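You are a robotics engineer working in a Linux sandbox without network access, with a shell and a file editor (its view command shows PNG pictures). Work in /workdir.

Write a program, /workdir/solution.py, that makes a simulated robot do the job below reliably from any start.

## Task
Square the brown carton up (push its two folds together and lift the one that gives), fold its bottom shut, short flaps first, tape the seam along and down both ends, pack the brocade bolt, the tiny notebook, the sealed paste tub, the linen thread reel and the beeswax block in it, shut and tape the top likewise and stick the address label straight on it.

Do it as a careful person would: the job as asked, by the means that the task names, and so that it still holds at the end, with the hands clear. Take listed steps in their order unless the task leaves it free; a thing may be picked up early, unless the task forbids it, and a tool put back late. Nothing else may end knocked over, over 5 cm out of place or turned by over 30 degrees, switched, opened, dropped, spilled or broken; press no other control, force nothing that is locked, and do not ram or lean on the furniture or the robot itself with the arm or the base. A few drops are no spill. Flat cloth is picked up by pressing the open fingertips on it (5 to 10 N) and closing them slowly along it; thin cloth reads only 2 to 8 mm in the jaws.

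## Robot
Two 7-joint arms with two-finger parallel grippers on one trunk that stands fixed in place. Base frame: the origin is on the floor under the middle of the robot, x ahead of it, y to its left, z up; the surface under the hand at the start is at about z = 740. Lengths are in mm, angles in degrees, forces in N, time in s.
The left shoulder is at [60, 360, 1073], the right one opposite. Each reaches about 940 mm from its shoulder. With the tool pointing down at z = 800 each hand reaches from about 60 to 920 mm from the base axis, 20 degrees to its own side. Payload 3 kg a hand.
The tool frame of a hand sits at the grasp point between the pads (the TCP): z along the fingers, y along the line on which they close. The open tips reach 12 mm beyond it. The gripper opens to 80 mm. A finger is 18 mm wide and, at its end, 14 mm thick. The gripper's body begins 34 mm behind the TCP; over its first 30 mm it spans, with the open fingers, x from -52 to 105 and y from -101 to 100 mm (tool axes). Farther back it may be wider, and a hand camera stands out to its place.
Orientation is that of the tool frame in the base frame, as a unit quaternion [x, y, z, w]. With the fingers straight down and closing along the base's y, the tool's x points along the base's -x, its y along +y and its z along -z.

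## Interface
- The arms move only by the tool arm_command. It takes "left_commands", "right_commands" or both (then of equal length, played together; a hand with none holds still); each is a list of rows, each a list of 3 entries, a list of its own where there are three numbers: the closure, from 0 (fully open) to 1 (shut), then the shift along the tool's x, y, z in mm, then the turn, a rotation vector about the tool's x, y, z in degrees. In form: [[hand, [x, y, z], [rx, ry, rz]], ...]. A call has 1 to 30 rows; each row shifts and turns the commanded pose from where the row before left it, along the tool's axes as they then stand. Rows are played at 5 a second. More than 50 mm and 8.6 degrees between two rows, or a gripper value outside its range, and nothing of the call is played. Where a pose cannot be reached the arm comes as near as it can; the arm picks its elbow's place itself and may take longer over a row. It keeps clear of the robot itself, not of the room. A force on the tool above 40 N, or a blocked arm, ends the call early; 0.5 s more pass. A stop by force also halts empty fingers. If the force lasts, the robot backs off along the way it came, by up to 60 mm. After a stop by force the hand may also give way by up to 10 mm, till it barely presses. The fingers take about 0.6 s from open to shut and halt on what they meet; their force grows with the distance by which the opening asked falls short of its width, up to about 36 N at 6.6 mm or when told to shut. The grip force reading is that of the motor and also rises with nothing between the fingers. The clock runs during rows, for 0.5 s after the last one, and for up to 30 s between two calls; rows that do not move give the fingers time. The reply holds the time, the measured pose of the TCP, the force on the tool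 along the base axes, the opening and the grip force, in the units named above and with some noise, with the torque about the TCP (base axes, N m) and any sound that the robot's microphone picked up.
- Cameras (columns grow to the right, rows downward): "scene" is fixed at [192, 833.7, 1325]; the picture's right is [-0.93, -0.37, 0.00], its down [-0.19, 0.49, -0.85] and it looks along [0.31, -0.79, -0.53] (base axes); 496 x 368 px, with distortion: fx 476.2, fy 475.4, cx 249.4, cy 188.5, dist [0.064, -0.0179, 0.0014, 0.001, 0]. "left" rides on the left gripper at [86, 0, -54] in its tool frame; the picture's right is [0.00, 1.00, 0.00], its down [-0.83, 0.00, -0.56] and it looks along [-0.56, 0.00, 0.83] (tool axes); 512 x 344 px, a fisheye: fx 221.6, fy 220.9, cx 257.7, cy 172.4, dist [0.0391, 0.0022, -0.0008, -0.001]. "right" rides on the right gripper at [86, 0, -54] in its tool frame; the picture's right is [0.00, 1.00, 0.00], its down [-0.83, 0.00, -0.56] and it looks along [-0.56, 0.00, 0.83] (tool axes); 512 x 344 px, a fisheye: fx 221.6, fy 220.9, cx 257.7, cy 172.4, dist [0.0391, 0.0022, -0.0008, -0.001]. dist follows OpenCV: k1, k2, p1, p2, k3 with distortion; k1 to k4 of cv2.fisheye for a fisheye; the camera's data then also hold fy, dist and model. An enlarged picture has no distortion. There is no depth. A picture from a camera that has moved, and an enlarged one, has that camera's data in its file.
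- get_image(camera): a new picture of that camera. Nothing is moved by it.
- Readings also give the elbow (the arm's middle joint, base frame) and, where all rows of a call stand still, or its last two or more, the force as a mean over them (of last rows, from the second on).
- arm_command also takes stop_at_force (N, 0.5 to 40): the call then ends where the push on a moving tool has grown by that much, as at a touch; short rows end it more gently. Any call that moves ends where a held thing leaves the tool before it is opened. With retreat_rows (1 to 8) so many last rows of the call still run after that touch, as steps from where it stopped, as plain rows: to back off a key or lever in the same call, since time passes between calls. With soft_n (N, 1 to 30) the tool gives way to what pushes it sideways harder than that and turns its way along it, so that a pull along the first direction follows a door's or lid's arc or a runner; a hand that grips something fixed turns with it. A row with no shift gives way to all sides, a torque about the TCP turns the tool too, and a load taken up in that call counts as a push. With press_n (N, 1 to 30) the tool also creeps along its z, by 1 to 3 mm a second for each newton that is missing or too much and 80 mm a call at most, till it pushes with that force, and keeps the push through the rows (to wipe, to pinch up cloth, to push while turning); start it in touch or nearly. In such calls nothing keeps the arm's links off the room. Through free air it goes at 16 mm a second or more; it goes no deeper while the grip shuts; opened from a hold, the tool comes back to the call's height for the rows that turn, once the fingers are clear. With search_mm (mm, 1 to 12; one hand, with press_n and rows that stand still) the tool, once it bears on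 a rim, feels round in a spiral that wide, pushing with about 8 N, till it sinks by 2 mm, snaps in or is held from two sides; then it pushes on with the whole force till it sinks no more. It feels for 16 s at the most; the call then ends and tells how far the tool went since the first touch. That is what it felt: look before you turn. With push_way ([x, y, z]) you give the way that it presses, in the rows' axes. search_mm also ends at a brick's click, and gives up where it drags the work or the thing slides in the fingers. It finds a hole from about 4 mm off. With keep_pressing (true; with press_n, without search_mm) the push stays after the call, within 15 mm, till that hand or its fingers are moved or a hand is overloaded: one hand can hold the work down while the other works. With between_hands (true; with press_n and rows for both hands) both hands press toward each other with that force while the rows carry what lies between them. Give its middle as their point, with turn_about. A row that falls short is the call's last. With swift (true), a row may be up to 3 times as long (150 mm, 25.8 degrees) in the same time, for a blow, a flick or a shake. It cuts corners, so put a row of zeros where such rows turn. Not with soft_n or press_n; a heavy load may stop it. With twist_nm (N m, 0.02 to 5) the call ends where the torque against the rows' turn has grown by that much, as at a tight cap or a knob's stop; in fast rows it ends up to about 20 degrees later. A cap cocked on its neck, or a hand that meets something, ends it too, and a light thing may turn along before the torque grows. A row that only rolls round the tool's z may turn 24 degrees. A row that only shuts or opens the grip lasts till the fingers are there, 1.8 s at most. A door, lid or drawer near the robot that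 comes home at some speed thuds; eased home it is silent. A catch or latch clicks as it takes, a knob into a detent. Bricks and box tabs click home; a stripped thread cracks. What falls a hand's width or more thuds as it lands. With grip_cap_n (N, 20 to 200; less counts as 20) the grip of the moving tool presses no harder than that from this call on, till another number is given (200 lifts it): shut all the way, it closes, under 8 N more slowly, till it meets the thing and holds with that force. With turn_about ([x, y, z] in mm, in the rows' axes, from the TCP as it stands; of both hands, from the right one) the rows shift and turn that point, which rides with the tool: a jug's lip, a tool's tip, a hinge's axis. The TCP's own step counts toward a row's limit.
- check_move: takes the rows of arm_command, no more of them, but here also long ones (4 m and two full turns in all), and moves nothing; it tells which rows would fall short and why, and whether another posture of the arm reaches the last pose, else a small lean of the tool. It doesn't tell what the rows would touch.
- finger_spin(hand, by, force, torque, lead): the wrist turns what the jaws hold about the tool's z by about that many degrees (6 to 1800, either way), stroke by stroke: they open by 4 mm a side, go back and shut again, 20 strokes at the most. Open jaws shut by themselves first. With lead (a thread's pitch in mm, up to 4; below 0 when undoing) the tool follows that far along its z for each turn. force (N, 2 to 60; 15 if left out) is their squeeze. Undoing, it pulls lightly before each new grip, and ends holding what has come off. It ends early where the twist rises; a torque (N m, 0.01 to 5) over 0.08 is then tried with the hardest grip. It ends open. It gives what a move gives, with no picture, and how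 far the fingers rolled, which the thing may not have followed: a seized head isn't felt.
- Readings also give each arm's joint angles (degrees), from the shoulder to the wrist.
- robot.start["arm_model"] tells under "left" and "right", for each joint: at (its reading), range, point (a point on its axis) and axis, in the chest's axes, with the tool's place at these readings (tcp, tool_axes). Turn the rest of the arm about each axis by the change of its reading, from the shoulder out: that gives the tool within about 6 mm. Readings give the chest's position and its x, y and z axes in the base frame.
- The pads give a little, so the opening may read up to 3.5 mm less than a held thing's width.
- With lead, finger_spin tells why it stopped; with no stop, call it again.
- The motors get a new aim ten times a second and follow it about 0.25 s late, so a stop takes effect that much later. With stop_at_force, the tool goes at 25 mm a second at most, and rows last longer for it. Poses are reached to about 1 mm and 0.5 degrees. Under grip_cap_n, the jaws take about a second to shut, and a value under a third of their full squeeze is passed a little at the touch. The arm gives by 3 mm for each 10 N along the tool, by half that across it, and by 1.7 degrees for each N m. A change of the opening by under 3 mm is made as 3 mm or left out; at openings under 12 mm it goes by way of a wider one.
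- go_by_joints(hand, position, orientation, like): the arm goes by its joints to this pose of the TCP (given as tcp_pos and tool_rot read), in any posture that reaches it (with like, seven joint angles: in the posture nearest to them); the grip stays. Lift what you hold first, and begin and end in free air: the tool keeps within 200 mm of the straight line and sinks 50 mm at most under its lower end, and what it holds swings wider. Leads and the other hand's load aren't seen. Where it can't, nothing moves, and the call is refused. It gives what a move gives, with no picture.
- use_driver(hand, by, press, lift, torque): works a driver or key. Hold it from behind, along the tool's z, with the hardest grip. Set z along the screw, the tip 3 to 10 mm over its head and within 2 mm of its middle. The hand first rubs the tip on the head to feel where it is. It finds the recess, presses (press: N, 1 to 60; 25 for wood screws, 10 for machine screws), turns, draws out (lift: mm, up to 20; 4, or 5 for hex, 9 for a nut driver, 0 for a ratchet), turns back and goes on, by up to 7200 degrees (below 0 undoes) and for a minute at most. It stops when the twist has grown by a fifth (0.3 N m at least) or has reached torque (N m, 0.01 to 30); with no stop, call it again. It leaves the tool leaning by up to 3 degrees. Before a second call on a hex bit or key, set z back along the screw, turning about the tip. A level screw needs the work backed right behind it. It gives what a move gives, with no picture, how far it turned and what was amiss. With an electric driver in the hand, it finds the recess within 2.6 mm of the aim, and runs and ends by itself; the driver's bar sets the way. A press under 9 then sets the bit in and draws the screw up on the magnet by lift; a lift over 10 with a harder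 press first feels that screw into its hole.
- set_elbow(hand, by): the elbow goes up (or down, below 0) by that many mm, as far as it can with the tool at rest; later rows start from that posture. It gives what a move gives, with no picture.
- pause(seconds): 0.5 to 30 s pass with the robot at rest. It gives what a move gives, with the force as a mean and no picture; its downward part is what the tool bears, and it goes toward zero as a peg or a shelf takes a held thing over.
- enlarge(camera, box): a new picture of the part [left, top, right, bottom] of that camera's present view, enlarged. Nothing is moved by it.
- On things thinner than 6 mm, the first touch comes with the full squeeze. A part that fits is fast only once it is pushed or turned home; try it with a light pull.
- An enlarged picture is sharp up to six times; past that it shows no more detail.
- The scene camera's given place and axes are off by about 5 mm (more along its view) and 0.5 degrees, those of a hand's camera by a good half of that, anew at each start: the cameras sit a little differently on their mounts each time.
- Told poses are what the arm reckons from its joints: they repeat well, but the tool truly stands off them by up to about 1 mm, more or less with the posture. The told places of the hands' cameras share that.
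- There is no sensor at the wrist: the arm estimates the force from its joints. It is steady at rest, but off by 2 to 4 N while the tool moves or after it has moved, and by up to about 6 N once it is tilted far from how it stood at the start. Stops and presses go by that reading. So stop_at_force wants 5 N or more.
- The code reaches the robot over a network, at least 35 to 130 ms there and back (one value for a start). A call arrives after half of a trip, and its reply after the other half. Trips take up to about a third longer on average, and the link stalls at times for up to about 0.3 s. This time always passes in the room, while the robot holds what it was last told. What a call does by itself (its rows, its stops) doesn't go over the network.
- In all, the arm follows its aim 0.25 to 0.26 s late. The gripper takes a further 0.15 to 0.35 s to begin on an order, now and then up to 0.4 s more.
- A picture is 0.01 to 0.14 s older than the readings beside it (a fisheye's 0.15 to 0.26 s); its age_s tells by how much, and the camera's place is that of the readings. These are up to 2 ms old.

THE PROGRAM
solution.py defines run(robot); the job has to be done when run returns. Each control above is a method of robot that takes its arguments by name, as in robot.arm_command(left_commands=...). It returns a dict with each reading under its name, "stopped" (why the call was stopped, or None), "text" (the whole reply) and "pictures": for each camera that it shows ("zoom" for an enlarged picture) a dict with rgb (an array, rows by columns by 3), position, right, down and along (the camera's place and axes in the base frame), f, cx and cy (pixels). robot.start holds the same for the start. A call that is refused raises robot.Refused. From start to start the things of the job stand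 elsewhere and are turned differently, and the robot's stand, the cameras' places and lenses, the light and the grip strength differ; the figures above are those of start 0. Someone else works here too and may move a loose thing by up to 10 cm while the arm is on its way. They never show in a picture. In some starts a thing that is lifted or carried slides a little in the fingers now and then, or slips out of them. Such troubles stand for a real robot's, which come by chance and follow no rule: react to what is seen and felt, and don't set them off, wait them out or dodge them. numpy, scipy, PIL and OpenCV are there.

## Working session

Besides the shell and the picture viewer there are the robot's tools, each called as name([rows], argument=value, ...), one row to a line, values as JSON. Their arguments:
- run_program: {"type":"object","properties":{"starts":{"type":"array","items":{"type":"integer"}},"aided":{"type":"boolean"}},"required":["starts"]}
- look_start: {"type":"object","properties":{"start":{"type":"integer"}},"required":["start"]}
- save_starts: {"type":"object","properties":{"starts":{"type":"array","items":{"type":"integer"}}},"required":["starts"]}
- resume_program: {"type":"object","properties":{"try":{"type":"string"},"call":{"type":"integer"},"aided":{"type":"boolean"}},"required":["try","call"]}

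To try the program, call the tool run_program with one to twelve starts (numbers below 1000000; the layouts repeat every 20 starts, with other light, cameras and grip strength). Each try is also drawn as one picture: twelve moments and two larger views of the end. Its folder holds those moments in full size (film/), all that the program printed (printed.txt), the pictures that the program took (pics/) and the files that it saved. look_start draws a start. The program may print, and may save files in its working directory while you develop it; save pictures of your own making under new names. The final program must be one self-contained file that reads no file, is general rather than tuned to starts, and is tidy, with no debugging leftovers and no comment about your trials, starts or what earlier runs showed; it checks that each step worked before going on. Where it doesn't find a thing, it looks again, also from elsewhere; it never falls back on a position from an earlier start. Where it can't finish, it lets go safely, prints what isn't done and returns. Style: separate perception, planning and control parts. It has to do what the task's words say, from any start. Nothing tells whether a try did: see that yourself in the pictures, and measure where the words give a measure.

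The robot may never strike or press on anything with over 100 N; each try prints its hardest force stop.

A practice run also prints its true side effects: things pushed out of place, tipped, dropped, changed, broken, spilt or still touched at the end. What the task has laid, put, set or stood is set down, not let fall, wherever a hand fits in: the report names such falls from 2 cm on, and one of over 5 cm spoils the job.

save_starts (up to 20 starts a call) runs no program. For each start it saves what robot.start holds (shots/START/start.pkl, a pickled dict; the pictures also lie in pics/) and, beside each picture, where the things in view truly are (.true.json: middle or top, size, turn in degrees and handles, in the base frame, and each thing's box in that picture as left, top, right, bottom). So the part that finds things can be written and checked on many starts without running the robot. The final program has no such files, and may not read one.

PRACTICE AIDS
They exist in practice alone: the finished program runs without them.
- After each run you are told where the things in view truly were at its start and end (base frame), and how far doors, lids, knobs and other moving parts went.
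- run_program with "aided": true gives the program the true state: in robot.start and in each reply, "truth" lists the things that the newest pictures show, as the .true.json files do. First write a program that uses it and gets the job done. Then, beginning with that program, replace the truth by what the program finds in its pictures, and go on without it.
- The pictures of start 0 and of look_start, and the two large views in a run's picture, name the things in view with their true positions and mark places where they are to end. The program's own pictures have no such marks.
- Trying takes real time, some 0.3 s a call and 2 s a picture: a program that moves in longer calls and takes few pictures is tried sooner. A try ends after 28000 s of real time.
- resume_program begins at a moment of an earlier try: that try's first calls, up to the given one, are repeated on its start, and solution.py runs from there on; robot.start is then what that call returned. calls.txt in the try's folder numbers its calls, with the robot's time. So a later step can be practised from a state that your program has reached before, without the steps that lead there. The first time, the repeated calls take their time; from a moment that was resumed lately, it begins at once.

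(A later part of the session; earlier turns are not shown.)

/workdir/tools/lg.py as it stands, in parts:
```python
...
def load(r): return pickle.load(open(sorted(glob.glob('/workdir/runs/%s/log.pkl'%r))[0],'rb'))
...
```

```bash
cd /workdir; cat src/g_arms.py; cat src/f_site.py
```

```text
# =============================================================================
# Control: the arms and their cameras
# =============================================================================

OPEN = 80.0
SAFE_Z = 1060.0         # a TCP height at which a hand passes over everything on the table
WRIST_MIDDLE = 96       # the left hand's bearing in the middle of its wrist's range


def bearing_and_lean(hand_pose):
    """Split a hand's rotation into from_rotvec(lean) @ down(bearing)."""
    z = hand_pose[:3, 2]
    lean = unit(np.cross((0, 0, -1), z)) * math.degrees(math.acos(np.clip(-z[2], -1, 1)))
    return yaw_of(from_rotvec(-lean) @ hand_pose[:3, :3]), lean


def paced(ways, speed, turn, landing=8.0, gain=14.0):
    """One pose a row for each hand, along ways that they cover together; slower at corners and ends."""
    legs = []
    for i in range(len(next(iter(ways.values()))) - 1):
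        gaps = np.array([gap(way[i], way[i + 1]) for way in ways.values()])
        length = max(gaps[:, 0].max(), gaps[:, 1].max() * speed / turn)
        if length > 0.05:
            legs.append((i, length, np.array([way[i + 1][:3, 3] - way[i][:3, 3] for way in ways.values()]) / length))
    paces = [gain] + [min(speed, gain / max(1e-3, np.linalg.norm(after[2] - before[2], axis=1).max()))
                      for before, after in zip(legs, legs[1:])] + [landing / 2]
    for k in range(len(legs) - 1, 0, -1):
        paces[k] = min(paces[k], math.sqrt(paces[k + 1] ** 2 + 2 * gain * legs[k][1]))
    rows = {hand: [] for hand in ways}
    for k, (i, length, _) in enumerate(legs):
        marks = np.linspace(0, length, 41)
        middles = (marks[1:] + marks[:-1]) / 2
        braking = 0.6 * gain if k == len(legs) - 1 else gain
        pace = np.minimum(np.sqrt(paces[k] ** 2 + 2 * gain * middles),
                          np.sqrt(paces[k + 1] ** 2 + 2 * braking * (length - middles)))
        clock = np.concatenate([[0], np.cumsum(np.diff(marks) / np.minimum(pace, speed))])
        count = max(1, math.ceil(clock[-1] - 1e-3))
        for share in np.interp(np.linspace(0, clock[-1], count + 1)[1:], clock, marks) / length:
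            for hand, way in ways.items():
                rows[hand].append(blend(way[i], way[i + 1], share))
    return rows


class Arms:
    """Moves the hands through poses in the base frame, and keeps the latest readings."""

    def __init__(self, robot):
        self.robot, self.reading = robot, robot.start
        self.aim = {hand: self.pose(hand) for hand in HANDS}
        self.bearing = {hand: wrap(bearing_and_lean(self.aim[hand])[0], side * WRIST_MIDDLE)
                        for hand, side in HANDS.items()}
        self.asked = dict.fromkeys(HANDS, OPEN)
        self.sounds = []

    def pose(self, hand):
        return pose(self.reading[hand + "_tcp_pos"], Rotation.from_quat(self.reading[hand + "_tool_rot"]).as_matrix())

    def force(self, hand):
        return vec(*self.reading[hand + "_force"])

    def opening(self, hand):
        return self.reading[hand + "_opening"]

    def call(self, name, **arguments):
        try:
            reply = getattr(self.robot, name)(**arguments)
        except self.robot.Refused as refusal:
            raise Trouble(f"{name} was refused: {refusal}") from None
        if "left_tcp_pos" in reply:
            self.reading = reply
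        for line in reply["text"].splitlines():
            if line.startswith("heard:"):
                self.sounds += line[6:].replace(",", " ").split()
        return reply

    def heard(self):
        """The sounds since this was last asked."""
        sounds, self.sounds = self.sounds, []
        return sounds

    def set_aim(self, hand, aim):
        self.aim[hand] = aim
        self.bearing[hand] = wrap(bearing_and_lean(aim)[0], self.bearing[hand])

    def settle(self, *hands):
        """In free air: allow for most of what these hands stand off their aims."""
        for hand in hands:
            self.set_aim(hand, blend(self.aim[hand], self.pose(hand), 0.6))

    def play(self, rows, options, exact):
        """One call with these poses as its rows. False if it ended at the touch that was asked for."""
        commands, before = {}, dict(self.aim)
        for hand, poses in rows.items():
            steps = [inverse(first) @ second for first, second in zip([before[hand]] + poses, poses)]
            commands[hand + "_commands"] = [
                [1 - self.asked[hand] / OPEN, step[:3, 3].tolist(), to_rotvec(step[:3, :3]).tolist()] for step in steps]
        stopped = self.call("arm_command", **commands, **options)["stopped"]
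        short = []
        for hand, poses in rows.items():
            distance, angle = gap(poses[-1], self.pose(hand))
            if stopped or distance > 6 + 0.5 * norm(self.force(hand)) or angle > 6:
                nearest = min(range(len(poses)), key=lambda i: sum(gap(poses[i], self.pose(hand))))
                poses = poses[:nearest + 1] + [self.pose(hand)]
                short.append(hand)
            for aim in poses:
                self.set_aim(hand, aim)
        if stopped and "stop_at_force" in options:
            return False
        require(not stopped, stopped)
        require(not (short and exact), f"the {' and '.join(short)} hand fell short")
        return True

    def move(self, speed=45, turn=8, rest=0, opening=None, options=None, exact=True, **ways):
        """Take each hand through its pose or poses, at up to `speed` mm and `turn` degrees a row.

        `rest` still rows follow. `opening` is one for all these hands, or a dict by hand.
        Unless the move is `exact`, a hand may end short of its pose.
        """
        ways = {hand: way if isinstance(way, list) else [way] for hand, way in ways.items()}
        if opening is not None:
            self.asked.update(opening if isinstance(opening, dict) else dict.fromkeys(ways, opening))
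        count = max(map(len, ways.values()))
        ways = {hand: [self.aim[hand]] + way + way[-1:] * (count - len(way)) for hand, way in ways.items()}
        rows = paced(ways, speed, turn)
        rows = {hand: (rows[hand] + way[-1:] * rest) or way[-1:] for hand, way in ways.items()}
        total = max(map(len, rows.values()))
        return all(self.play({hand: poses[first:first + 30] for hand, poses in rows.items()}, options or {}, exact)
                   for first in range(0, total, 30))

    def jaws(self, hand, opening, rest=1, **options):
        self.move(opening=opening, rest=rest, options=options, **{hand: self.aim[hand]})
        return self.opening(hand)

    def way_over(self, hand, goal, height):
        """Up, across and down to the goal, the wrist turning the way that its range allows."""
        start = self.aim[hand]
        bearing, lean = bearing_and_lean(goal)
        first = vec(*start[:2, 3], max(start[2, 3], height), self.bearing[hand], *bearing_and_lean(start)[1])
        last = vec(*goal[:2, 3], max(goal[2, 3], height), wrap(bearing, HANDS[hand] * WRIST_MIDDLE), *lean)
        return [within_reach(hand, pose(v[:3], from_rotvec(v[4:]) @ down(v[3])))
                for v in np.linspace(first, last, 4)] + [goal]

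    def travel(self, height=SAFE_Z, rest=1, opening=None, exact=True, **goals):
        """Take each hand through free air to its pose, or to the first of its poses and on through them."""
        ways = {}
        for hand, goal in goals.items():
            goal = goal if isinstance(goal, list) else [goal]
            ways[hand] = self.way_over(hand, goal[0], height) + goal[1:]
        self.move(rest=rest, opening=opening, exact=exact, **ways)
        self.settle(*goals)

    def go_look(self, height=SAFE_Z, opening=None, **goals):
        """Travel as near to these viewing poses as the arms reach."""
        self.travel(height, 1, opening, False, **{hand: within_reach(hand, goal) for hand, goal in goals.items()})

    def untwist(self):
        """High in free air: bring a shoulder that has wound up back to a plain posture."""
        for hand in HANDS:
            here, joints = self.pose(hand), self.reading[hand + "_joint angles"]
            if abs(joints[2]) > 65:
                with suppress(Trouble):
                    self.call("go_by_joints", hand=hand, position=here[:3, 3].tolist(),
                              orientation=Rotation.from_matrix(here[:3, :3]).as_quat().tolist(),
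                              like=[wrap(joints[0] + joints[2]), 0, 0, joints[3], 0, *joints[5:]])
                    self.set_aim(hand, here)


class Eyes:
    """Takes the hand cameras' pictures, and knows each camera's colour gains and its trim on the mount."""

    def __init__(self, arms):
        self.arms, self.gains, self.trims = arms, {}, {}

    def shoot(self, hand):
        picture = dict(self.arms.call("get_image", camera=hand)["pictures"][hand], opening=self.arms.opening(hand))
        if hand not in self.gains:
            self.gains[hand] = colour_gains(View(picture))
        return hand, picture

    def views(self, shots):
        return [View(picture, self.trims.get(hand), self.gains[hand]) for hand, picture in shots]

    def look(self, *hands):
        return self.views([self.shoot(hand) for hand in hands])

    def hands(self):
        return [(shape, self.arms.pose(hand)) for hand in HANDS for shape in HAND_SHAPES]


# =============================================================================
# Planning: where the carton is to stand, and how to take each good
# =============================================================================

HAND_HULL = np.array(
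    [(x, y, z) for x in (-26, 26) for y in (-101, -50, 0, 50, 101) for z in (-34, -108)]
    + [(x, y, z) for x, z in ((96, -47), (108, -65), (-52, -44), (-52, -80)) for y in (-16, 16)]
    + [(50 * cosd(a), 50 * sind(a), z) for a in range(0, 360, 60) for z in (-150, -200, -250)])
GUN_HULL = np.array([(x, y, z) for z in (-29, 29) for x, y in (
    (-153, -29), (-153, -7), (-19, 9), (-3, 47), (35, 63), (73, 47), (89, 9), (153, -50))])


@dataclass
class Room:
    """What stands around the carton."""
    table: Table
    goods_board: np.ndarray
    gun: np.ndarray

    def clearance(self, points):
        """The least distance of the points from the leaflet, the boards, their loads and the robot's column."""
        x, y, z = points[:, 0], points[:, 1], points[:, 2] - TABLE_Z
        least = np.minimum((self.table.open_to(y) - x) * cosd(24) + z * sind(24), np.hypot(x, y) - 55)
        half_x, half_y = GOODS_BOARD_HALF
        for frame, solids in ((self.goods_board, ((oblong(half_x, half_y), 6), (oblong(half_x - 18, half_y - 18), 44))),
                              (self.gun, ((oblong(170, 145, 1, -75.5), 6), (oblong(65, 11, -88, -18), 50),
                                          (oblong(35, 26, 120, -36), 64), (disc(54, 35, 9), 64),
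                                          (oblong(72, 59, 12, -154), 82)))):
            local = apply(inverse(frame), points)
            for outline, top in solids:
                beside, above = outline(local[:, 0], local[:, 1]), z - top
                inside = np.minimum(np.maximum(beside, above), 0)
                least = np.minimum(least, np.hypot(np.maximum(beside, 0), np.maximum(above, 0)) + inside)
        return float(least.min())


FOOTPRINT = np.array([(OUTER_LENGTH * a, OUTER_WIDTH * b, 0) for a in np.linspace(-1, 1, 9)
                      for b in np.linspace(-1, 1, 5) if abs(a) == 1 or abs(b) == 1])


FLAT_OUTLINE = np.array([(75 + 185 * a, 126 * b, -20) for a in np.linspace(-1, 1, 15) for b in np.linspace(-1, 1, 11)
                         if abs(a) == 1 or abs(b) == 1])


def squaring_points():
    """Groups of points, in the flat carton's frame, that the fingers and hands pass to square it and take it up."""
    flat = pose()
    fingers = np.array([(x, y, -20) for x in (-140, -120, 270, 290) for y in (-14, 0, 14)])
    left = [off_rising_wall(flat, angle) for angle in (0, 60, 100)]
    right = [on_lifting_fold(flat, 2, -8), *(over_lifting_fold(flat, angle, -8, 0) for angle in (13, 40))]
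    for side, hands in ((1, left), (-1, right)):
        hands += [STAND_UP.hand(side, STAND_UP.carton(flat, flat, 0), push) for push in (0, -28)]
    return fingers, *(np.vstack([apply(hand, HAND_HULL) for hand in hands]) for hands in (left, right))


def choose_flat(room, flat):
    """Where to slide the flat carton for the hands to have room at its folds; None if it has that where it lies."""
    groups = squaring_points()

    def cramp(place):
        gaps = [room.clearance(apply(place, points)) for points in groups]
        gaps.append(apply(place, groups[0])[:, 0].min() - room.table.front - 55)
        return sum((max(0, 12 - gap) / 2) ** 2 for gap in gaps)

    def rubbing(place):
        gaps = [room.clearance(apply(blend(flat, place, share), FLAT_OUTLINE)) for share in (0.3, 0.6, 1)]
        return sum((max(0, least - gap) / 2) ** 2 for gap, least in zip(gaps, (0, 2, 5)))

    if cramp(flat) < 16:
        return None
    shifts = range(-105, 106, 15)
    trials = [(math.hypot(x, y) / 15 + abs(turn) / 4 + abs(yaw_of(flat) + turn + 90) / 10,
               pose((x, y, 0)) @ flat @ pose((75, 0, 0), rz(turn)) @ pose((-75, 0, 0)))
              for x in shifts for y in shifts for turn in range(-24, 25, 8)]
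    best, least = None, cramp(flat) - 8
    for effort, place in sorted(trials, key=lambda trial: trial[0]):
        cost = effort + cramp(place) if effort < least else least
        if cost < least and cost + rubbing(place) < least:
            best, least = place, cost + rubbing(place)
    return best


def swept_points():
    """Groups of points, in the site's frame, that the carton, the hands and the gun will pass."""
    site = pose()
    rolls = [roll.hand(side, roll.carton(crosswise(site), crosswise(site), share), push, rise)
             for roll in (TIP_OVER, SET_UPRIGHT) for side in (1, -1) for share in (0, 1)
             for push, rise in ((4, 0), (-28, 0), (-50, 20))]
    guns = [taping(site, UPRIGHT, x, -TAIL, pitch)
            for x, pitch in ((135, FAR_PITCH), (-130, NEAR_PITCH), (-140, CUT_PITCHES[-1]))]
    label = on_label(LABEL_ON_LID, 5, 18)
    return (FOOTPRINT, np.vstack([apply(hand, HAND_HULL) for hand in rolls]), apply(label, HAND_HULL),
            np.vstack([apply(gun, GUN_HULL) for gun in guns] + [apply(gun @ GUN_GRIP, HAND_HULL) for gun in guns]))


def off_open_carton(site, hand):
    """How far the low parts of a hand stay from the upright carton with its long flaps spread."""
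    points = apply(inverse(site) @ hand, HAND_HULL)
    points = points[points[:, 2] < UPRIGHT + LONG_HINGE + 40]
    return oblong(OUTER_LENGTH, OUTER_WIDTH + FLAP)(points[:, 0], points[:, 1]).min()


def choose_grip(stow, frame, site):
    """The (hand, width, clearance) that keeps clear of the carton, suits the wrist and turns least."""
    def cost(option):
        hand, _, clearance = option
        bearing = wrap(yaw_of(hand), 100)
        return (max(0, 25 - clearance) * 10 + max(0, abs(bearing - 100) - 135) * 20
                + max(0, overreach("left", raised(hand, 40))) * 20 + abs(bearing - wrap(yaw_of(site @ stow.release), 100)))

    return min(((hand, width, off_open_carton(site, hand)) for hand, width in stow.grips(frame)), key=cost)


def choose_site(room, goods):
    """The site where both arms reach all they must and there is the most room."""
    groups = swept_points()

    def cost(site):
        x, y = site[:2, 3]
        gaps = [room.clearance(apply(site, points)) for points in groups]
        gaps += [choose_grip(stow, goods[stow.good.name], site)[2] for stow in STOWAGES if stow.good.name in goods]
        return (((x - 510) / 25) ** 2 + ((y - 80) / 25) ** 2 + (max(0, room.table.front + 135 - x) / 8) ** 2
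                + sum((max(0, 20 - gap) / 3) ** 2 for gap in gaps))

    nearest = max(440, room.table.front + 100)
    return min((level(x, y, TABLE_Z, np.interp(x, (440, 480, 525, 580), (4, 0, 0, -10)))
                for x in np.arange(nearest, max(601, nearest + 1), 8)
                for y in np.arange(np.interp(x, (440, 490, 540, 600), (45, 0, -30, 40)), 171, 8)), key=cost)


def choose_stand(room, site):
    """Where the carton is first stood, crosswise, before it is turned onto its site."""
    def cost(stand):
        shift = norm(stand[:2, 3] - site[:2, 3])
        return shift / 10 + max(0, 20 - room.clearance(apply(stand, FOOTPRINT)))

    return min((level(site[0, 3], site[1, 3] + dy, TABLE_Z, -90) for dy in range(-100, 101, 10)), key=cost)
```

```bash
cd /workdir; cat tools/lg.py; cat tools/gunlog.py; cat tools/ed.py; cat build.py; cat dev/harness.py
```

```text
"""log tools: exec(open('tools/lg.py').read()) or python3 tools/lg.py RUN FIRST LAST"""
import sys,pickle,glob,time
exec(''.join(open(f).read() for f in sorted(glob.glob('/workdir/src/*.py'))))
exec(open('/workdir/dev/truth.py').read())
_v=open('/workdir/tools/vis.py').read(); exec(_v[_v.index('def draw'):_v.index('def surveys')])
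def load(r): return pickle.load(open(sorted(glob.glob('/workdir/runs/%s/log.pkl'%r))[0],'rb'))
def runs(pat): return [f.split('/')[-2] for f in sorted(glob.glob('/workdir/runs/%s/log.pkl'%pat))]
def calls(d): return {e['n']:e for e in d['log'] if e['kind']=='call'}
def picture(d,n):
    p=dict(list(calls(d)[n]['pics'].values())[0]); p['rgb']=cv2.imdecode(np.frombuffer(p['rgb'],np.uint8),1); return p
def views_of(d,e): return [View(dict(picture(d,n),opening=reading(d,n)[h+'_opening']),t,g) for n,h,t,g in e['views']]
def hiding_of(e): return [(s,f) for f in e['hands'] for s in HAND_SHAPES]
def P(r,h): return pose(r[h+'_tcp_pos'],Rotation.from_quat(r[h+'_tool_rot']).as_matrix())
def I(v): return ' '.join('%d'%round(x) for x in v)
def show(d,a,b,hands=HANDS,joints=True,torque=False):
    for e in d['log']:
        if not a<=e['n']<=b: continue
        if e['kind']=='say': print('   ',e['text'])
        if e['kind']=='call' and e['name'] not in('get_image','enlarge'):
            r=e['r']; o='#%d t%.0f'%(e['n'],r['clock'])
            for h in hands:
                if h+'_commands' not in e['rows'] and e['name']=='arm_command': continue
                o+=' |%s %s'%(h[0].upper(),I(r[h+'_tcp_pos']))
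                if h in e.get('aim',{}): o+=' e(%s;%.0f)'%(I(P(r,h)[:3,3]-e['aim'][h][:3,3]),gap(P(r,h),e['aim'][h])[1])
                o+=' F(%s) o%.1f'%(I(r[h+'_force']),r[h+'_opening'])
                if torque: o+=' M(%.2f %.2f %.2f)'%tuple(r[h+'_torque'])
                if joints: o+=' q[%s]'%I(r[h+'_joint angles'])
            print(o,' / '.join(e['heard'])[:110])
def pics(d,ns,cols=3,s=1):
    sheet([cv2.resize(picture(d,n)['rgb'],None,fx=s,fy=s,interpolation=cv2.INTER_AREA if s<1 else cv2.INTER_CUBIC) for n in ns],cols,tags=ns)
if __name__=='__main__' and len(sys.argv)>3 and sys.argv[0].endswith('lg.py'):
    f=''.join(sys.argv[4:]); show(load(sys.argv[1]),int(sys.argv[2]),int(sys.argv[3]),[h for h in HANDS if h[0] in f] or HANDS,'q' in f,'m' in f)
def ang(d,*ns):
    c=calls(d)
    for n in ns:
        T={t['name']:t for t in c[n]['truth']}
        print('  @%d'%n,' '.join('%s=%.0f'%(''.join(w[0] for w in k.split()[2:4]),t['now']) for k,t in sorted(T.items()) if 'now' in t),[(I(t['centre']),t['yaw'],t['tilt']) for k,t in T.items() if k=='brown carton'])
def things(d,n,keys,F=np.eye(4)):
    print('  @%d'%n,' | '.join('%s %s y%d t%d'%(t['name'].split()[-1],I(apply(inverse(F),t['centre'])),t['yaw'],t['tilt']) for t in calls(d)[n]['truth'] if any(k in t['name'] for k in keys) and 'yaw' in t and 'centre' in t))
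def looks(d): return [e for e in d['log'] if e['kind']=='carton']
def state(d,i):
    return pickle.loads(d['states'][i][1])
def reading(d,n):
    c=calls(d)
    while 'right_tcp_pos' not in c[n]['r']: n-=1
    return c[n]['r']
exec(open('/workdir/tools/lg.py').read())
d=load(sys.argv[1])
for e in d['log']:
    if e['kind']=='call' and int(sys.argv[2])<=e['n']<=int(sys.argv[3]) and 'right' in e.get('aim',{}):
        r=e['r']; M=P(r,'right'); a=e['aim']['right']; t=[t for t in e['truth'] if t['name']=='red tape gun']
        print(e['n'],I(M[:3,3]),'e',np.round(M[:3,3]-a[:3,3],1),'tw',np.round(to_rotvec(M[:3,:3]@a[:3,:3].T)[1],2),'F',I(r['right_force']),'M%.2f'%r['right_torque'][1],'o',r['right_opening'],'q',I(r['right_joint angles']),e['heard'])
def sub(f,a,b):
    f='/workdir/'+f; s=open(f).read(); assert s.count(a)==1,(f,a,s.count(a)); open(f,'w').write(s.replace(a,b))
def between(f,a,b,new):
    f='/workdir/'+f; s=open(f).read(); assert s.count(a)==1,(f,a,s.count(a)); i=s.index(a); j=s.index(b,i+1) if b else len(s); open(f,'w').write(s[:i]+new+s[j:])
A,B,C,D,E_,F,G,H=['src/%s.py'%n for n in 'a_geometry b_fitting c_things d_carton e_poses f_site g_arms h_job'.split()]
#!/usr/bin/env python3
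"""./build.py final | [nocheat] [noextra] [only=N] [resume=RUNDIR:STEP] [x=dev/exp.py]"""
import sys,glob,pickle,base64,zlib
a=sys.argv[1:]; o=dict(x.split('=') for x in a if '=' in x)
src=''.join(open(f).read() for f in sorted(glob.glob('/workdir/src/*.py')))
if 'final' not in a:
    h=open('/workdir/dev/harness.py').read(); R=None
    if 'resume' in o:
        d,i=o['resume'].split(':'); d=glob.glob('/workdir/runs/'+d+'*')[0]; n,b=pickle.load(open(d+'/log.pkl','rb'))['states'][int(i)]
        R=(n,int(i),base64.b85encode(zlib.compress(b)).decode()); print('resume',d.split('/')[-1],'call',n)
    h=h.replace('CHEAT=True; RESUME=None; ONLY=None; EXTRA=True#OPT','CHEAT=%r; RESUME=%r; ONLY=%s; EXTRA=%r'%('nocheat' not in a,R,o.get('only'),'noextra' not in a))
    src+=open('/workdir/dev/truth.py').read()+h+(open(o['x']).read() if 'x' in o else '')
compile(src,'solution.py','exec'); open('/workdir/solution.py','w').write(src)
# ---- dev harness ----
import pickle,time,traceback,base64,zlib
CHEAT=True; RESUME=None; ONLY=None; EXTRA=True#OPT
LOG=[]; STATES={}
class Spy:
    def __init__(s,r,n): s.r=r; s.Refused=r.Refused; s.start=r.start; s.n=n; s.truth={}; s.note(r.start)
    def note(s,r):
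        tr=r.get('truth') or []
        if isinstance(tr,dict): tr=tr.get('things',tr)
        for t in tr: s.truth[t['name']]=dict(t,n=s.n)
        return tr
    def __getattr__(s,name):
        def f(**k):
            s.n+=1; r=getattr(s.r,name)(**k); tr=s.note(r)
            e=dict(kind='call',n=s.n,name=name,truth=tr,opts={a:b for a,b in k.items() if 'commands' not in a},rows={a:len(b) for a,b in k.items() if 'commands' in a},
                   r={a:b for a,b in r.items() if a not in('pictures','truth','text')},heard=[l for l in r['text'].split('\n') if l.strip() and (l.split(':')[0] not in r or l.startswith('heard')) and not l.startswith('truth')])
            e['pics']={c:dict(p,rgb=cv2.imencode('.png',np.asarray(p['rgb'],np.uint8))[1].tobytes()) for c,p in (r.get('pictures') or {}).items()}
            for p in (r.get('pictures') or {}).values(): p['n']=s.n
            LOG.append(e); return r
        return f
    def fresh(s,n): return [t for t in s.truth.values() if t['n']>=n]
_play=Arms.play
def play(s,rows,*a):
    try: return _play(s,rows,*a)
    finally:
        if LOG and LOG[-1]['kind']=='call': LOG[-1]['aim']={h:p[-1] for h,p in rows.items()}
Arms.play=play
_views=Eyes.views
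def views(s,shots):
    vs=_views(s,shots)
    for v,(h,p) in zip(vs,shots): v.src=(p.get('n'),h,s.trims.get(h),s.gains[h])
    return vs
Eyes.views=views
def say(*a): print('  #%d'%SPY.n,*a); LOG.append(dict(kind='say',n=SPY.n,text=' '.join(map(str,a))))
_follow=follow_carton
def follow_carton(vs,guesses,hiding=(),**k):
    t0=time.process_time(); c,f=_follow(vs,guesses,hiding,**k); dt=time.process_time()-t0
    tc=true_carton(SPY.fresh(min(v.src[0] for v in vs)),guesses) if SPY.truth else None
    LOG.append(dict(kind='carton',n=SPY.n,views=[v.src for v in vs],guesses=[vars(g) for g in guesses],hands=[f_ for _,f_ in hiding[::len(HAND_SHAPES)]],got=vars(c),support=f.support,count=f.count,dt=dt,true=tc and (tc[0],vars(tc[1]),tc[2])))
    if tc:
        d=np.zeros(8); d[tc[2]]=(c.values-tc[1].values)[tc[2]]
        bad=c.stance!=tc[1].stance or f.support<=.47 or np.abs(d[:2]).max()>3 or abs(d[2])>1.5 or abs(d[3])>3 or np.abs(d[4:]).max()>12
        if tc[0]>4: say('carton in no known state, rms %.0f'%tc[0])
        elif bad:
            if not CHEAT: say('carton off',np.round(d).astype(int),'%.2f'%f.support)
            if CHEAT: return tc[1],Fit(tc[1].values,1,200)
    return c,f
def _spied(fn,name_of,dyaw_of,per):
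    def g(vs,*a,**k):
        t0=time.process_time(); F=fn(vs,*a,**k); dt=time.process_time()-t0; name=name_of(a); t=SPY.truth.get(name)
        if t and t['n']<min(v.src[0] for v in vs): t=None
        LOG.append(dict(kind='thing',n=SPY.n,name=name,views=[v.src for v in vs],args=[x.name if isinstance(x,Good) else list(x) if hasattr(x,'mapping') else x for x in a],got=F,true=t,dt=dt))
        if t:
            T_=tframe(t,dyaw_of(name)); rd='tub' in name or 'reel' in name
            e=None if F is None else np.append(F[:3,3]-T_[:3,3],0 if rd else wrap(yaw_of(F)-yaw_of(T_),0,per))
            if e is None or np.abs(e).max()>4.5:
                if len(vs)==1: say(name,'off',e if e is None else np.round(e).astype(int))
                if CHEAT: return level(*t['centre'],wrap(yaw_of(T_),0,per))
        return F
    return g
find_gun=_spied(find_gun,lambda a:'red tape gun',lambda n:0,360)
find_label=_spied(find_label,lambda a:'address label',lambda n:90,180)
find_good=_spied(find_good,lambda a:a[0].name,lambda n:0 if 'wax' in n else 90,180)
_fh=follow_handle
def follow_handle(vs,gun):
    F=_fh(vs,gun); t=SPY.truth.get('red tape gun')
    LOG.append(dict(kind='handle',n=SPY.n,views=[v.src for v in vs],guess=gun,got=F,true=t if t and t['n']>=vs[0].src[0] else None))
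    if F is None or max(gap(F,gun))>2.5: say('handle',None if F is None else np.append(apply(inverse(gun)@F,HANDLE_GRIP)-HANDLE_GRIP,to_rotvec((inverse(gun)@F)[:3,:3])))
    return F
_tc=tape_cover
def tape_cover(vs,c):
    r=_tc(vs,c); LOG.append(dict(kind='tape',n=SPY.n,views=[v.src for v in vs],carton=vars(c),got=r))
    if min(r)<1: say('tape cover',r)
    return r
def dump(job):
    st={k:v for k,v in vars(job).items() if k not in('arms','eyes')}
    def plain(v):
        if isinstance(v,(Carton,Room,Table)): return ('@',type(v).__name__,{k:plain(x) for k,x in vars(v).items()})
        return [plain(x) for x in v] if isinstance(v,list) else v
    return pickle.dumps(dict(job={k:plain(v) for k,v in st.items()},arms={k:v for k,v in vars(job.arms).items() if k not in('robot','reading')},eyes={k:v for k,v in vars(job.eyes).items() if k!='arms'}))
def undump(job,b):
    def full(v):
        if isinstance(v,tuple) and v and isinstance(v[0],str) and v[0]=='@': return globals()[v[1]](**{k:full(x) for k,x in v[2].items()})
        return [full(x) for x in v] if isinstance(v,list) else v
    d=pickle.loads(b); vars(job).update({k:full(v) for k,v in d['job'].items()}); vars(job.arms).update(d['arms']); vars(job.eyes).update(d['eyes'])
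    if job.gun is None and job.room: job.gun=job.room.gun
def scene_zoom(job,P,half):
    if not hasattr(SPY.r,'get_image'): return
    c=SPY.__dict__.get('cam') or SPY.__dict__.setdefault('cam',job.arms.call('get_image',camera='scene')['pictures']['scene'])
    u,v=View(dict(c,model=None)).project(P); r=half*c['f']/norm(P-c['position'])
    job.arms.call('enlarge',camera='scene',box=[int(max(0,u-r)),int(max(0,v-r*.75)),int(min(496,u+r)),int(min(368,v+r*.75))])
def save(): pickle.dump(dict(log=LOG,states=STATES),open('log.pkl','wb'))
_withdraw=Job.withdraw
def withdraw(s):
    LOG.append(dict(kind='say',n=SPY.n,text='withdraw')); print('   (call %d)'%SPY.n)
    if EXTRA: s.arms.call('get_image',camera='scene')
    _withdraw(s)
Job.withdraw=withdraw
def run(robot):
    global SPY
    SPY=Spy(robot,RESUME[0] if RESUME else 0); job=Job(SPY); t0=time.time(); first=0; marks=[]
    if RESUME: first=RESUME[1]; undump(job,zlib.decompress(base64.b85decode(RESUME[2])))
    try:
        if 'experiment' in globals(): experiment(job); return
        for i,(name,step) in list(enumerate(job.steps()))[first:ONLY]:
            STATES[i]=(SPY.n,dump(job)); LOG.append(dict(kind='say',n=SPY.n,text='STEP %d %s'%(i,name)))
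            tr=job.attempt(name,step); ok=tr is None or isinstance(tr,Blemish)
            if EXTRA and ('tape' in name or 'label' in name or 'reel' in name): scene_zoom(job,job.guesses[0].middle,190)
            save()
            if not ok: print('FAILED step',i,name); break
        else: STATES[i+1]=(SPY.n,dump(job)); print('all steps done')
    except Exception: print(traceback.format_exc()[-700:])
    finally: save(); print('clock %.0f real %.0f'%(job.arms.reading['clock'],time.time()-t0))
```

```bash
cd /workdir; ls runs | grep 062; python3 - <<'E'
exec(open('tools/lg.py').read())
for r in ['062_start2','062_start5','062_start6','062_start9','062_start16']:
    d=load(r); print(r,{k:v[0] for k,v in d['states'].items()})
    print([ (e['n'],e['text'][:40]) for e in d['log'] if e['kind']=='say' and e['text']=='withdraw'])
E
```

```text
062_start10
062_start13
062_start16
062_start2
062_start4
062_start5
062_start6
062_start9
062_start2 {0: 0, 1: 17, 2: 32, 3: 41, 4: 49, 5: 64}
[(93, 'withdraw'), (126, 'withdraw'), (159, 'withdraw')]
062_start5 {0: 0, 1: 17, 2: 41, 3: 50, 4: 58, 5: 73}
[(102, 'withdraw'), (135, 'withdraw'), (151, 'withdraw')]
062_start6 {0: 0, 1: 17, 2: 41, 3: 50, 4: 58, 5: 73}
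[(120, 'withdraw'), (157, 'withdraw'), (190, 'withdraw')]
062_start9 {0: 0, 1: 17, 2: 41, 3: 50, 4: 58, 5: 74}
[(107, 'withdraw'), (122, 'withdraw'), (146, 'withdraw')]
062_start16 {0: 0, 1: 17, 2: 54, 3: 63, 4: 71, 5: 86, 6: 135, 7: 144, 8: 153, 9: 160, 10: 171, 11: 182, 12: 193, 13: 204, 14: 216, 15: 232, 16: 327, 17: 353}
[(262, 'withdraw')]
```

```bash
cd /workdir; cat src/d_carton.py | head -80; cat dev/truth.py
```

```text
# =============================================================================
# Perception: following the carton through its states
# =============================================================================

HAND_SHAPES = (block(-33, 33, -103, 103, -108, -32), drum(55, -330, -108), block(-11, 11, -56, 56, -34, 14),
               block(20, 112, -18, 18, -100, -44))
SHUT = 90.0
LYING, BOTTOM_UP, ON_END, UPRIGHT = 0.0, 126.5, HALF_LENGTH + BOARD, 52.5   # standing: its middle's height
SHEAR, LONG_FLAPS, SHORT_FLAPS = 3, (4, 6), (5, 7)                          # places among a carton's values


@dataclass
class Carton:
    """The carton lying as a tube, or standing on its top flaps, on an end wall or on its bottom.

    The values are x, y, yaw, the shear angle, and the angles of the upper (on end: the far) flaps.
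    `loose` maps the place of each angle that is not known well to the values it may have.
    """
    stance: float
    values: np.ndarray
    loose: dict = field(default_factory=dict)

    @property
    def site(self):
        return level(self.values[0], self.values[1], TABLE_Z, self.values[2])

    @property
    def shear(self):
        return self.values[SHEAR]

    @property
    def middle(self):
        if self.stance == LYING:
            return apply(self.site, (HALF_WIDTH * cosd(self.shear), 0, HALF_WIDTH * sind(self.shear)))
        return apply(self.site, (0, 0, self.stance))

    def flaps(self, places):
        return self.values[list(places)]

    def parts(self, values):
        if self.stance == LYING:
            return lying_carton(values)
        x, y, yaw, shear = values[:4]
        frame = level(x, y, TABLE_Z + self.stance, yaw)
        if self.stance == ON_END:
            frame = frame @ turned(rx(90 - shear) @ ry(90))
        return carton_parts(frame, shear, np.full(4, SHUT if self.stance == UPRIGHT else 0.0), values[4:])

    def moved(self, site, stance=None):
        values = vec(site[0, 3], site[1, 3], yaw_of(site), *self.values[3:])
        return Carton(self.stance if stance is None else stance, values, self.loose)

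    def bent(self, places, angle, lowest=None, highest=None):
        """The carton with these angles changed; with a range given, they may be anywhere in it."""
        values, loose = self.values.copy(), dict(self.loose)
        values[list(places)] = angle
        if lowest is not None:
            loose.update({place: np.arange(lowest, highest + 1, 5.0) for place in places})
        return Carton(self.stance, values, loose)


def evidence(views, parts, hiding, only=None):
    """How much the pictures speak for the model's edges (or for those of the parts `only`)."""
    total = 0.0
    for view in views:
        edges = Edges(view, parts, hiding)
        offset, strength = edges.search(view.project(edges.points(parts)), 4, brown=True)
        vote = np.minimum(strength / 0.15, 1) * np.exp(-(offset / 2.5) ** 2) - np.where(edges.outer, 0.5, 0.3)
        total += vote.sum() if only is None else vote[np.isin(edges.part, only)].sum()
    return total


def likely_places(views, model, values, hiding, count=3):
    """The model's values, shifted and turned to where its outline best parts card from surroundings."""
    shifts = np.mgrid[-132:133:6, -132:133:6, 0:1].reshape(3, -1).T
    cards = [cv2.GaussianBlur(card_like(view.smooth), (0, 0), 1.5) for view in views]
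    ranked = []
    for turn in range(-36, 37, 6):
        trial = np.array(values, float)
        trial[2] += turn
# ---- dev: truth helpers ----
from scipy.optimize import least_squares
np.set_printoptions(precision=1,suppress=True,linewidth=200)
def true_carton(truth,guesses):
    obs=[]
    for t in truth:
        n=t['name']
        if not n.startswith('brown carton') or 'centre' not in t: continue
        lg='left' not in n and 'right' not in n
        if 'flap' in n: obs.append((t['pivot'],[1,2,7,8] if lg else [4,5,10,11],t))
        else: obs.append((t['centre'],[0,6] if lg else [3,9],t))
    if len(obs)<3: return None
    P=np.array([o[0] for o in obs]); best=None
    for g in guesses:
        def pts(v):
            ps=g.parts(np.concatenate([v,g.values[4:]]))
            return np.array([apply(f,(0,-1.5,0)) if i%3==0 else f[:3,3] for i,(s,f) in enumerate(ps)])
        for dx,dy,ds in [(0,0,0)]+[(a,b,c) for c in ((0,-40,-75) if g.stance==LYING else (0,)) for a in (0,-70,70) for b in (0,-70,70)]:
            v=g.values[:4]+(dx,dy,0,ds)
            for it in range(3):
                Q=pts(v); idx=[min(o[1],key=lambda i:norm(Q[i]-p)) for o,p in zip(obs,P)]
                v=least_squares(lambda w:np.concatenate([(pts(w)[idx]-P).ravel(),(w-g.values[:4])*.01]),v,max_nfev=6).x
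            rms=np.sqrt(((pts(v)[idx]-P)**2).sum(1).mean())
            if best is None or rms<best[0]:
                val=np.concatenate([v,g.values[4:]]); known=[0,1,2,3]
                for i,o in zip(idx,obs):
                    if i%3==1 and g.stance!=LYING: val[4+i//3]=o[2]['now']; known.append(4+i//3)
                best=(rms,Carton(g.stance,val),known)
            if best[0]<3: return best
    return best
def tframe(t,dyaw=0): return level(*t['centre'],t['yaw']+dyaw)
```

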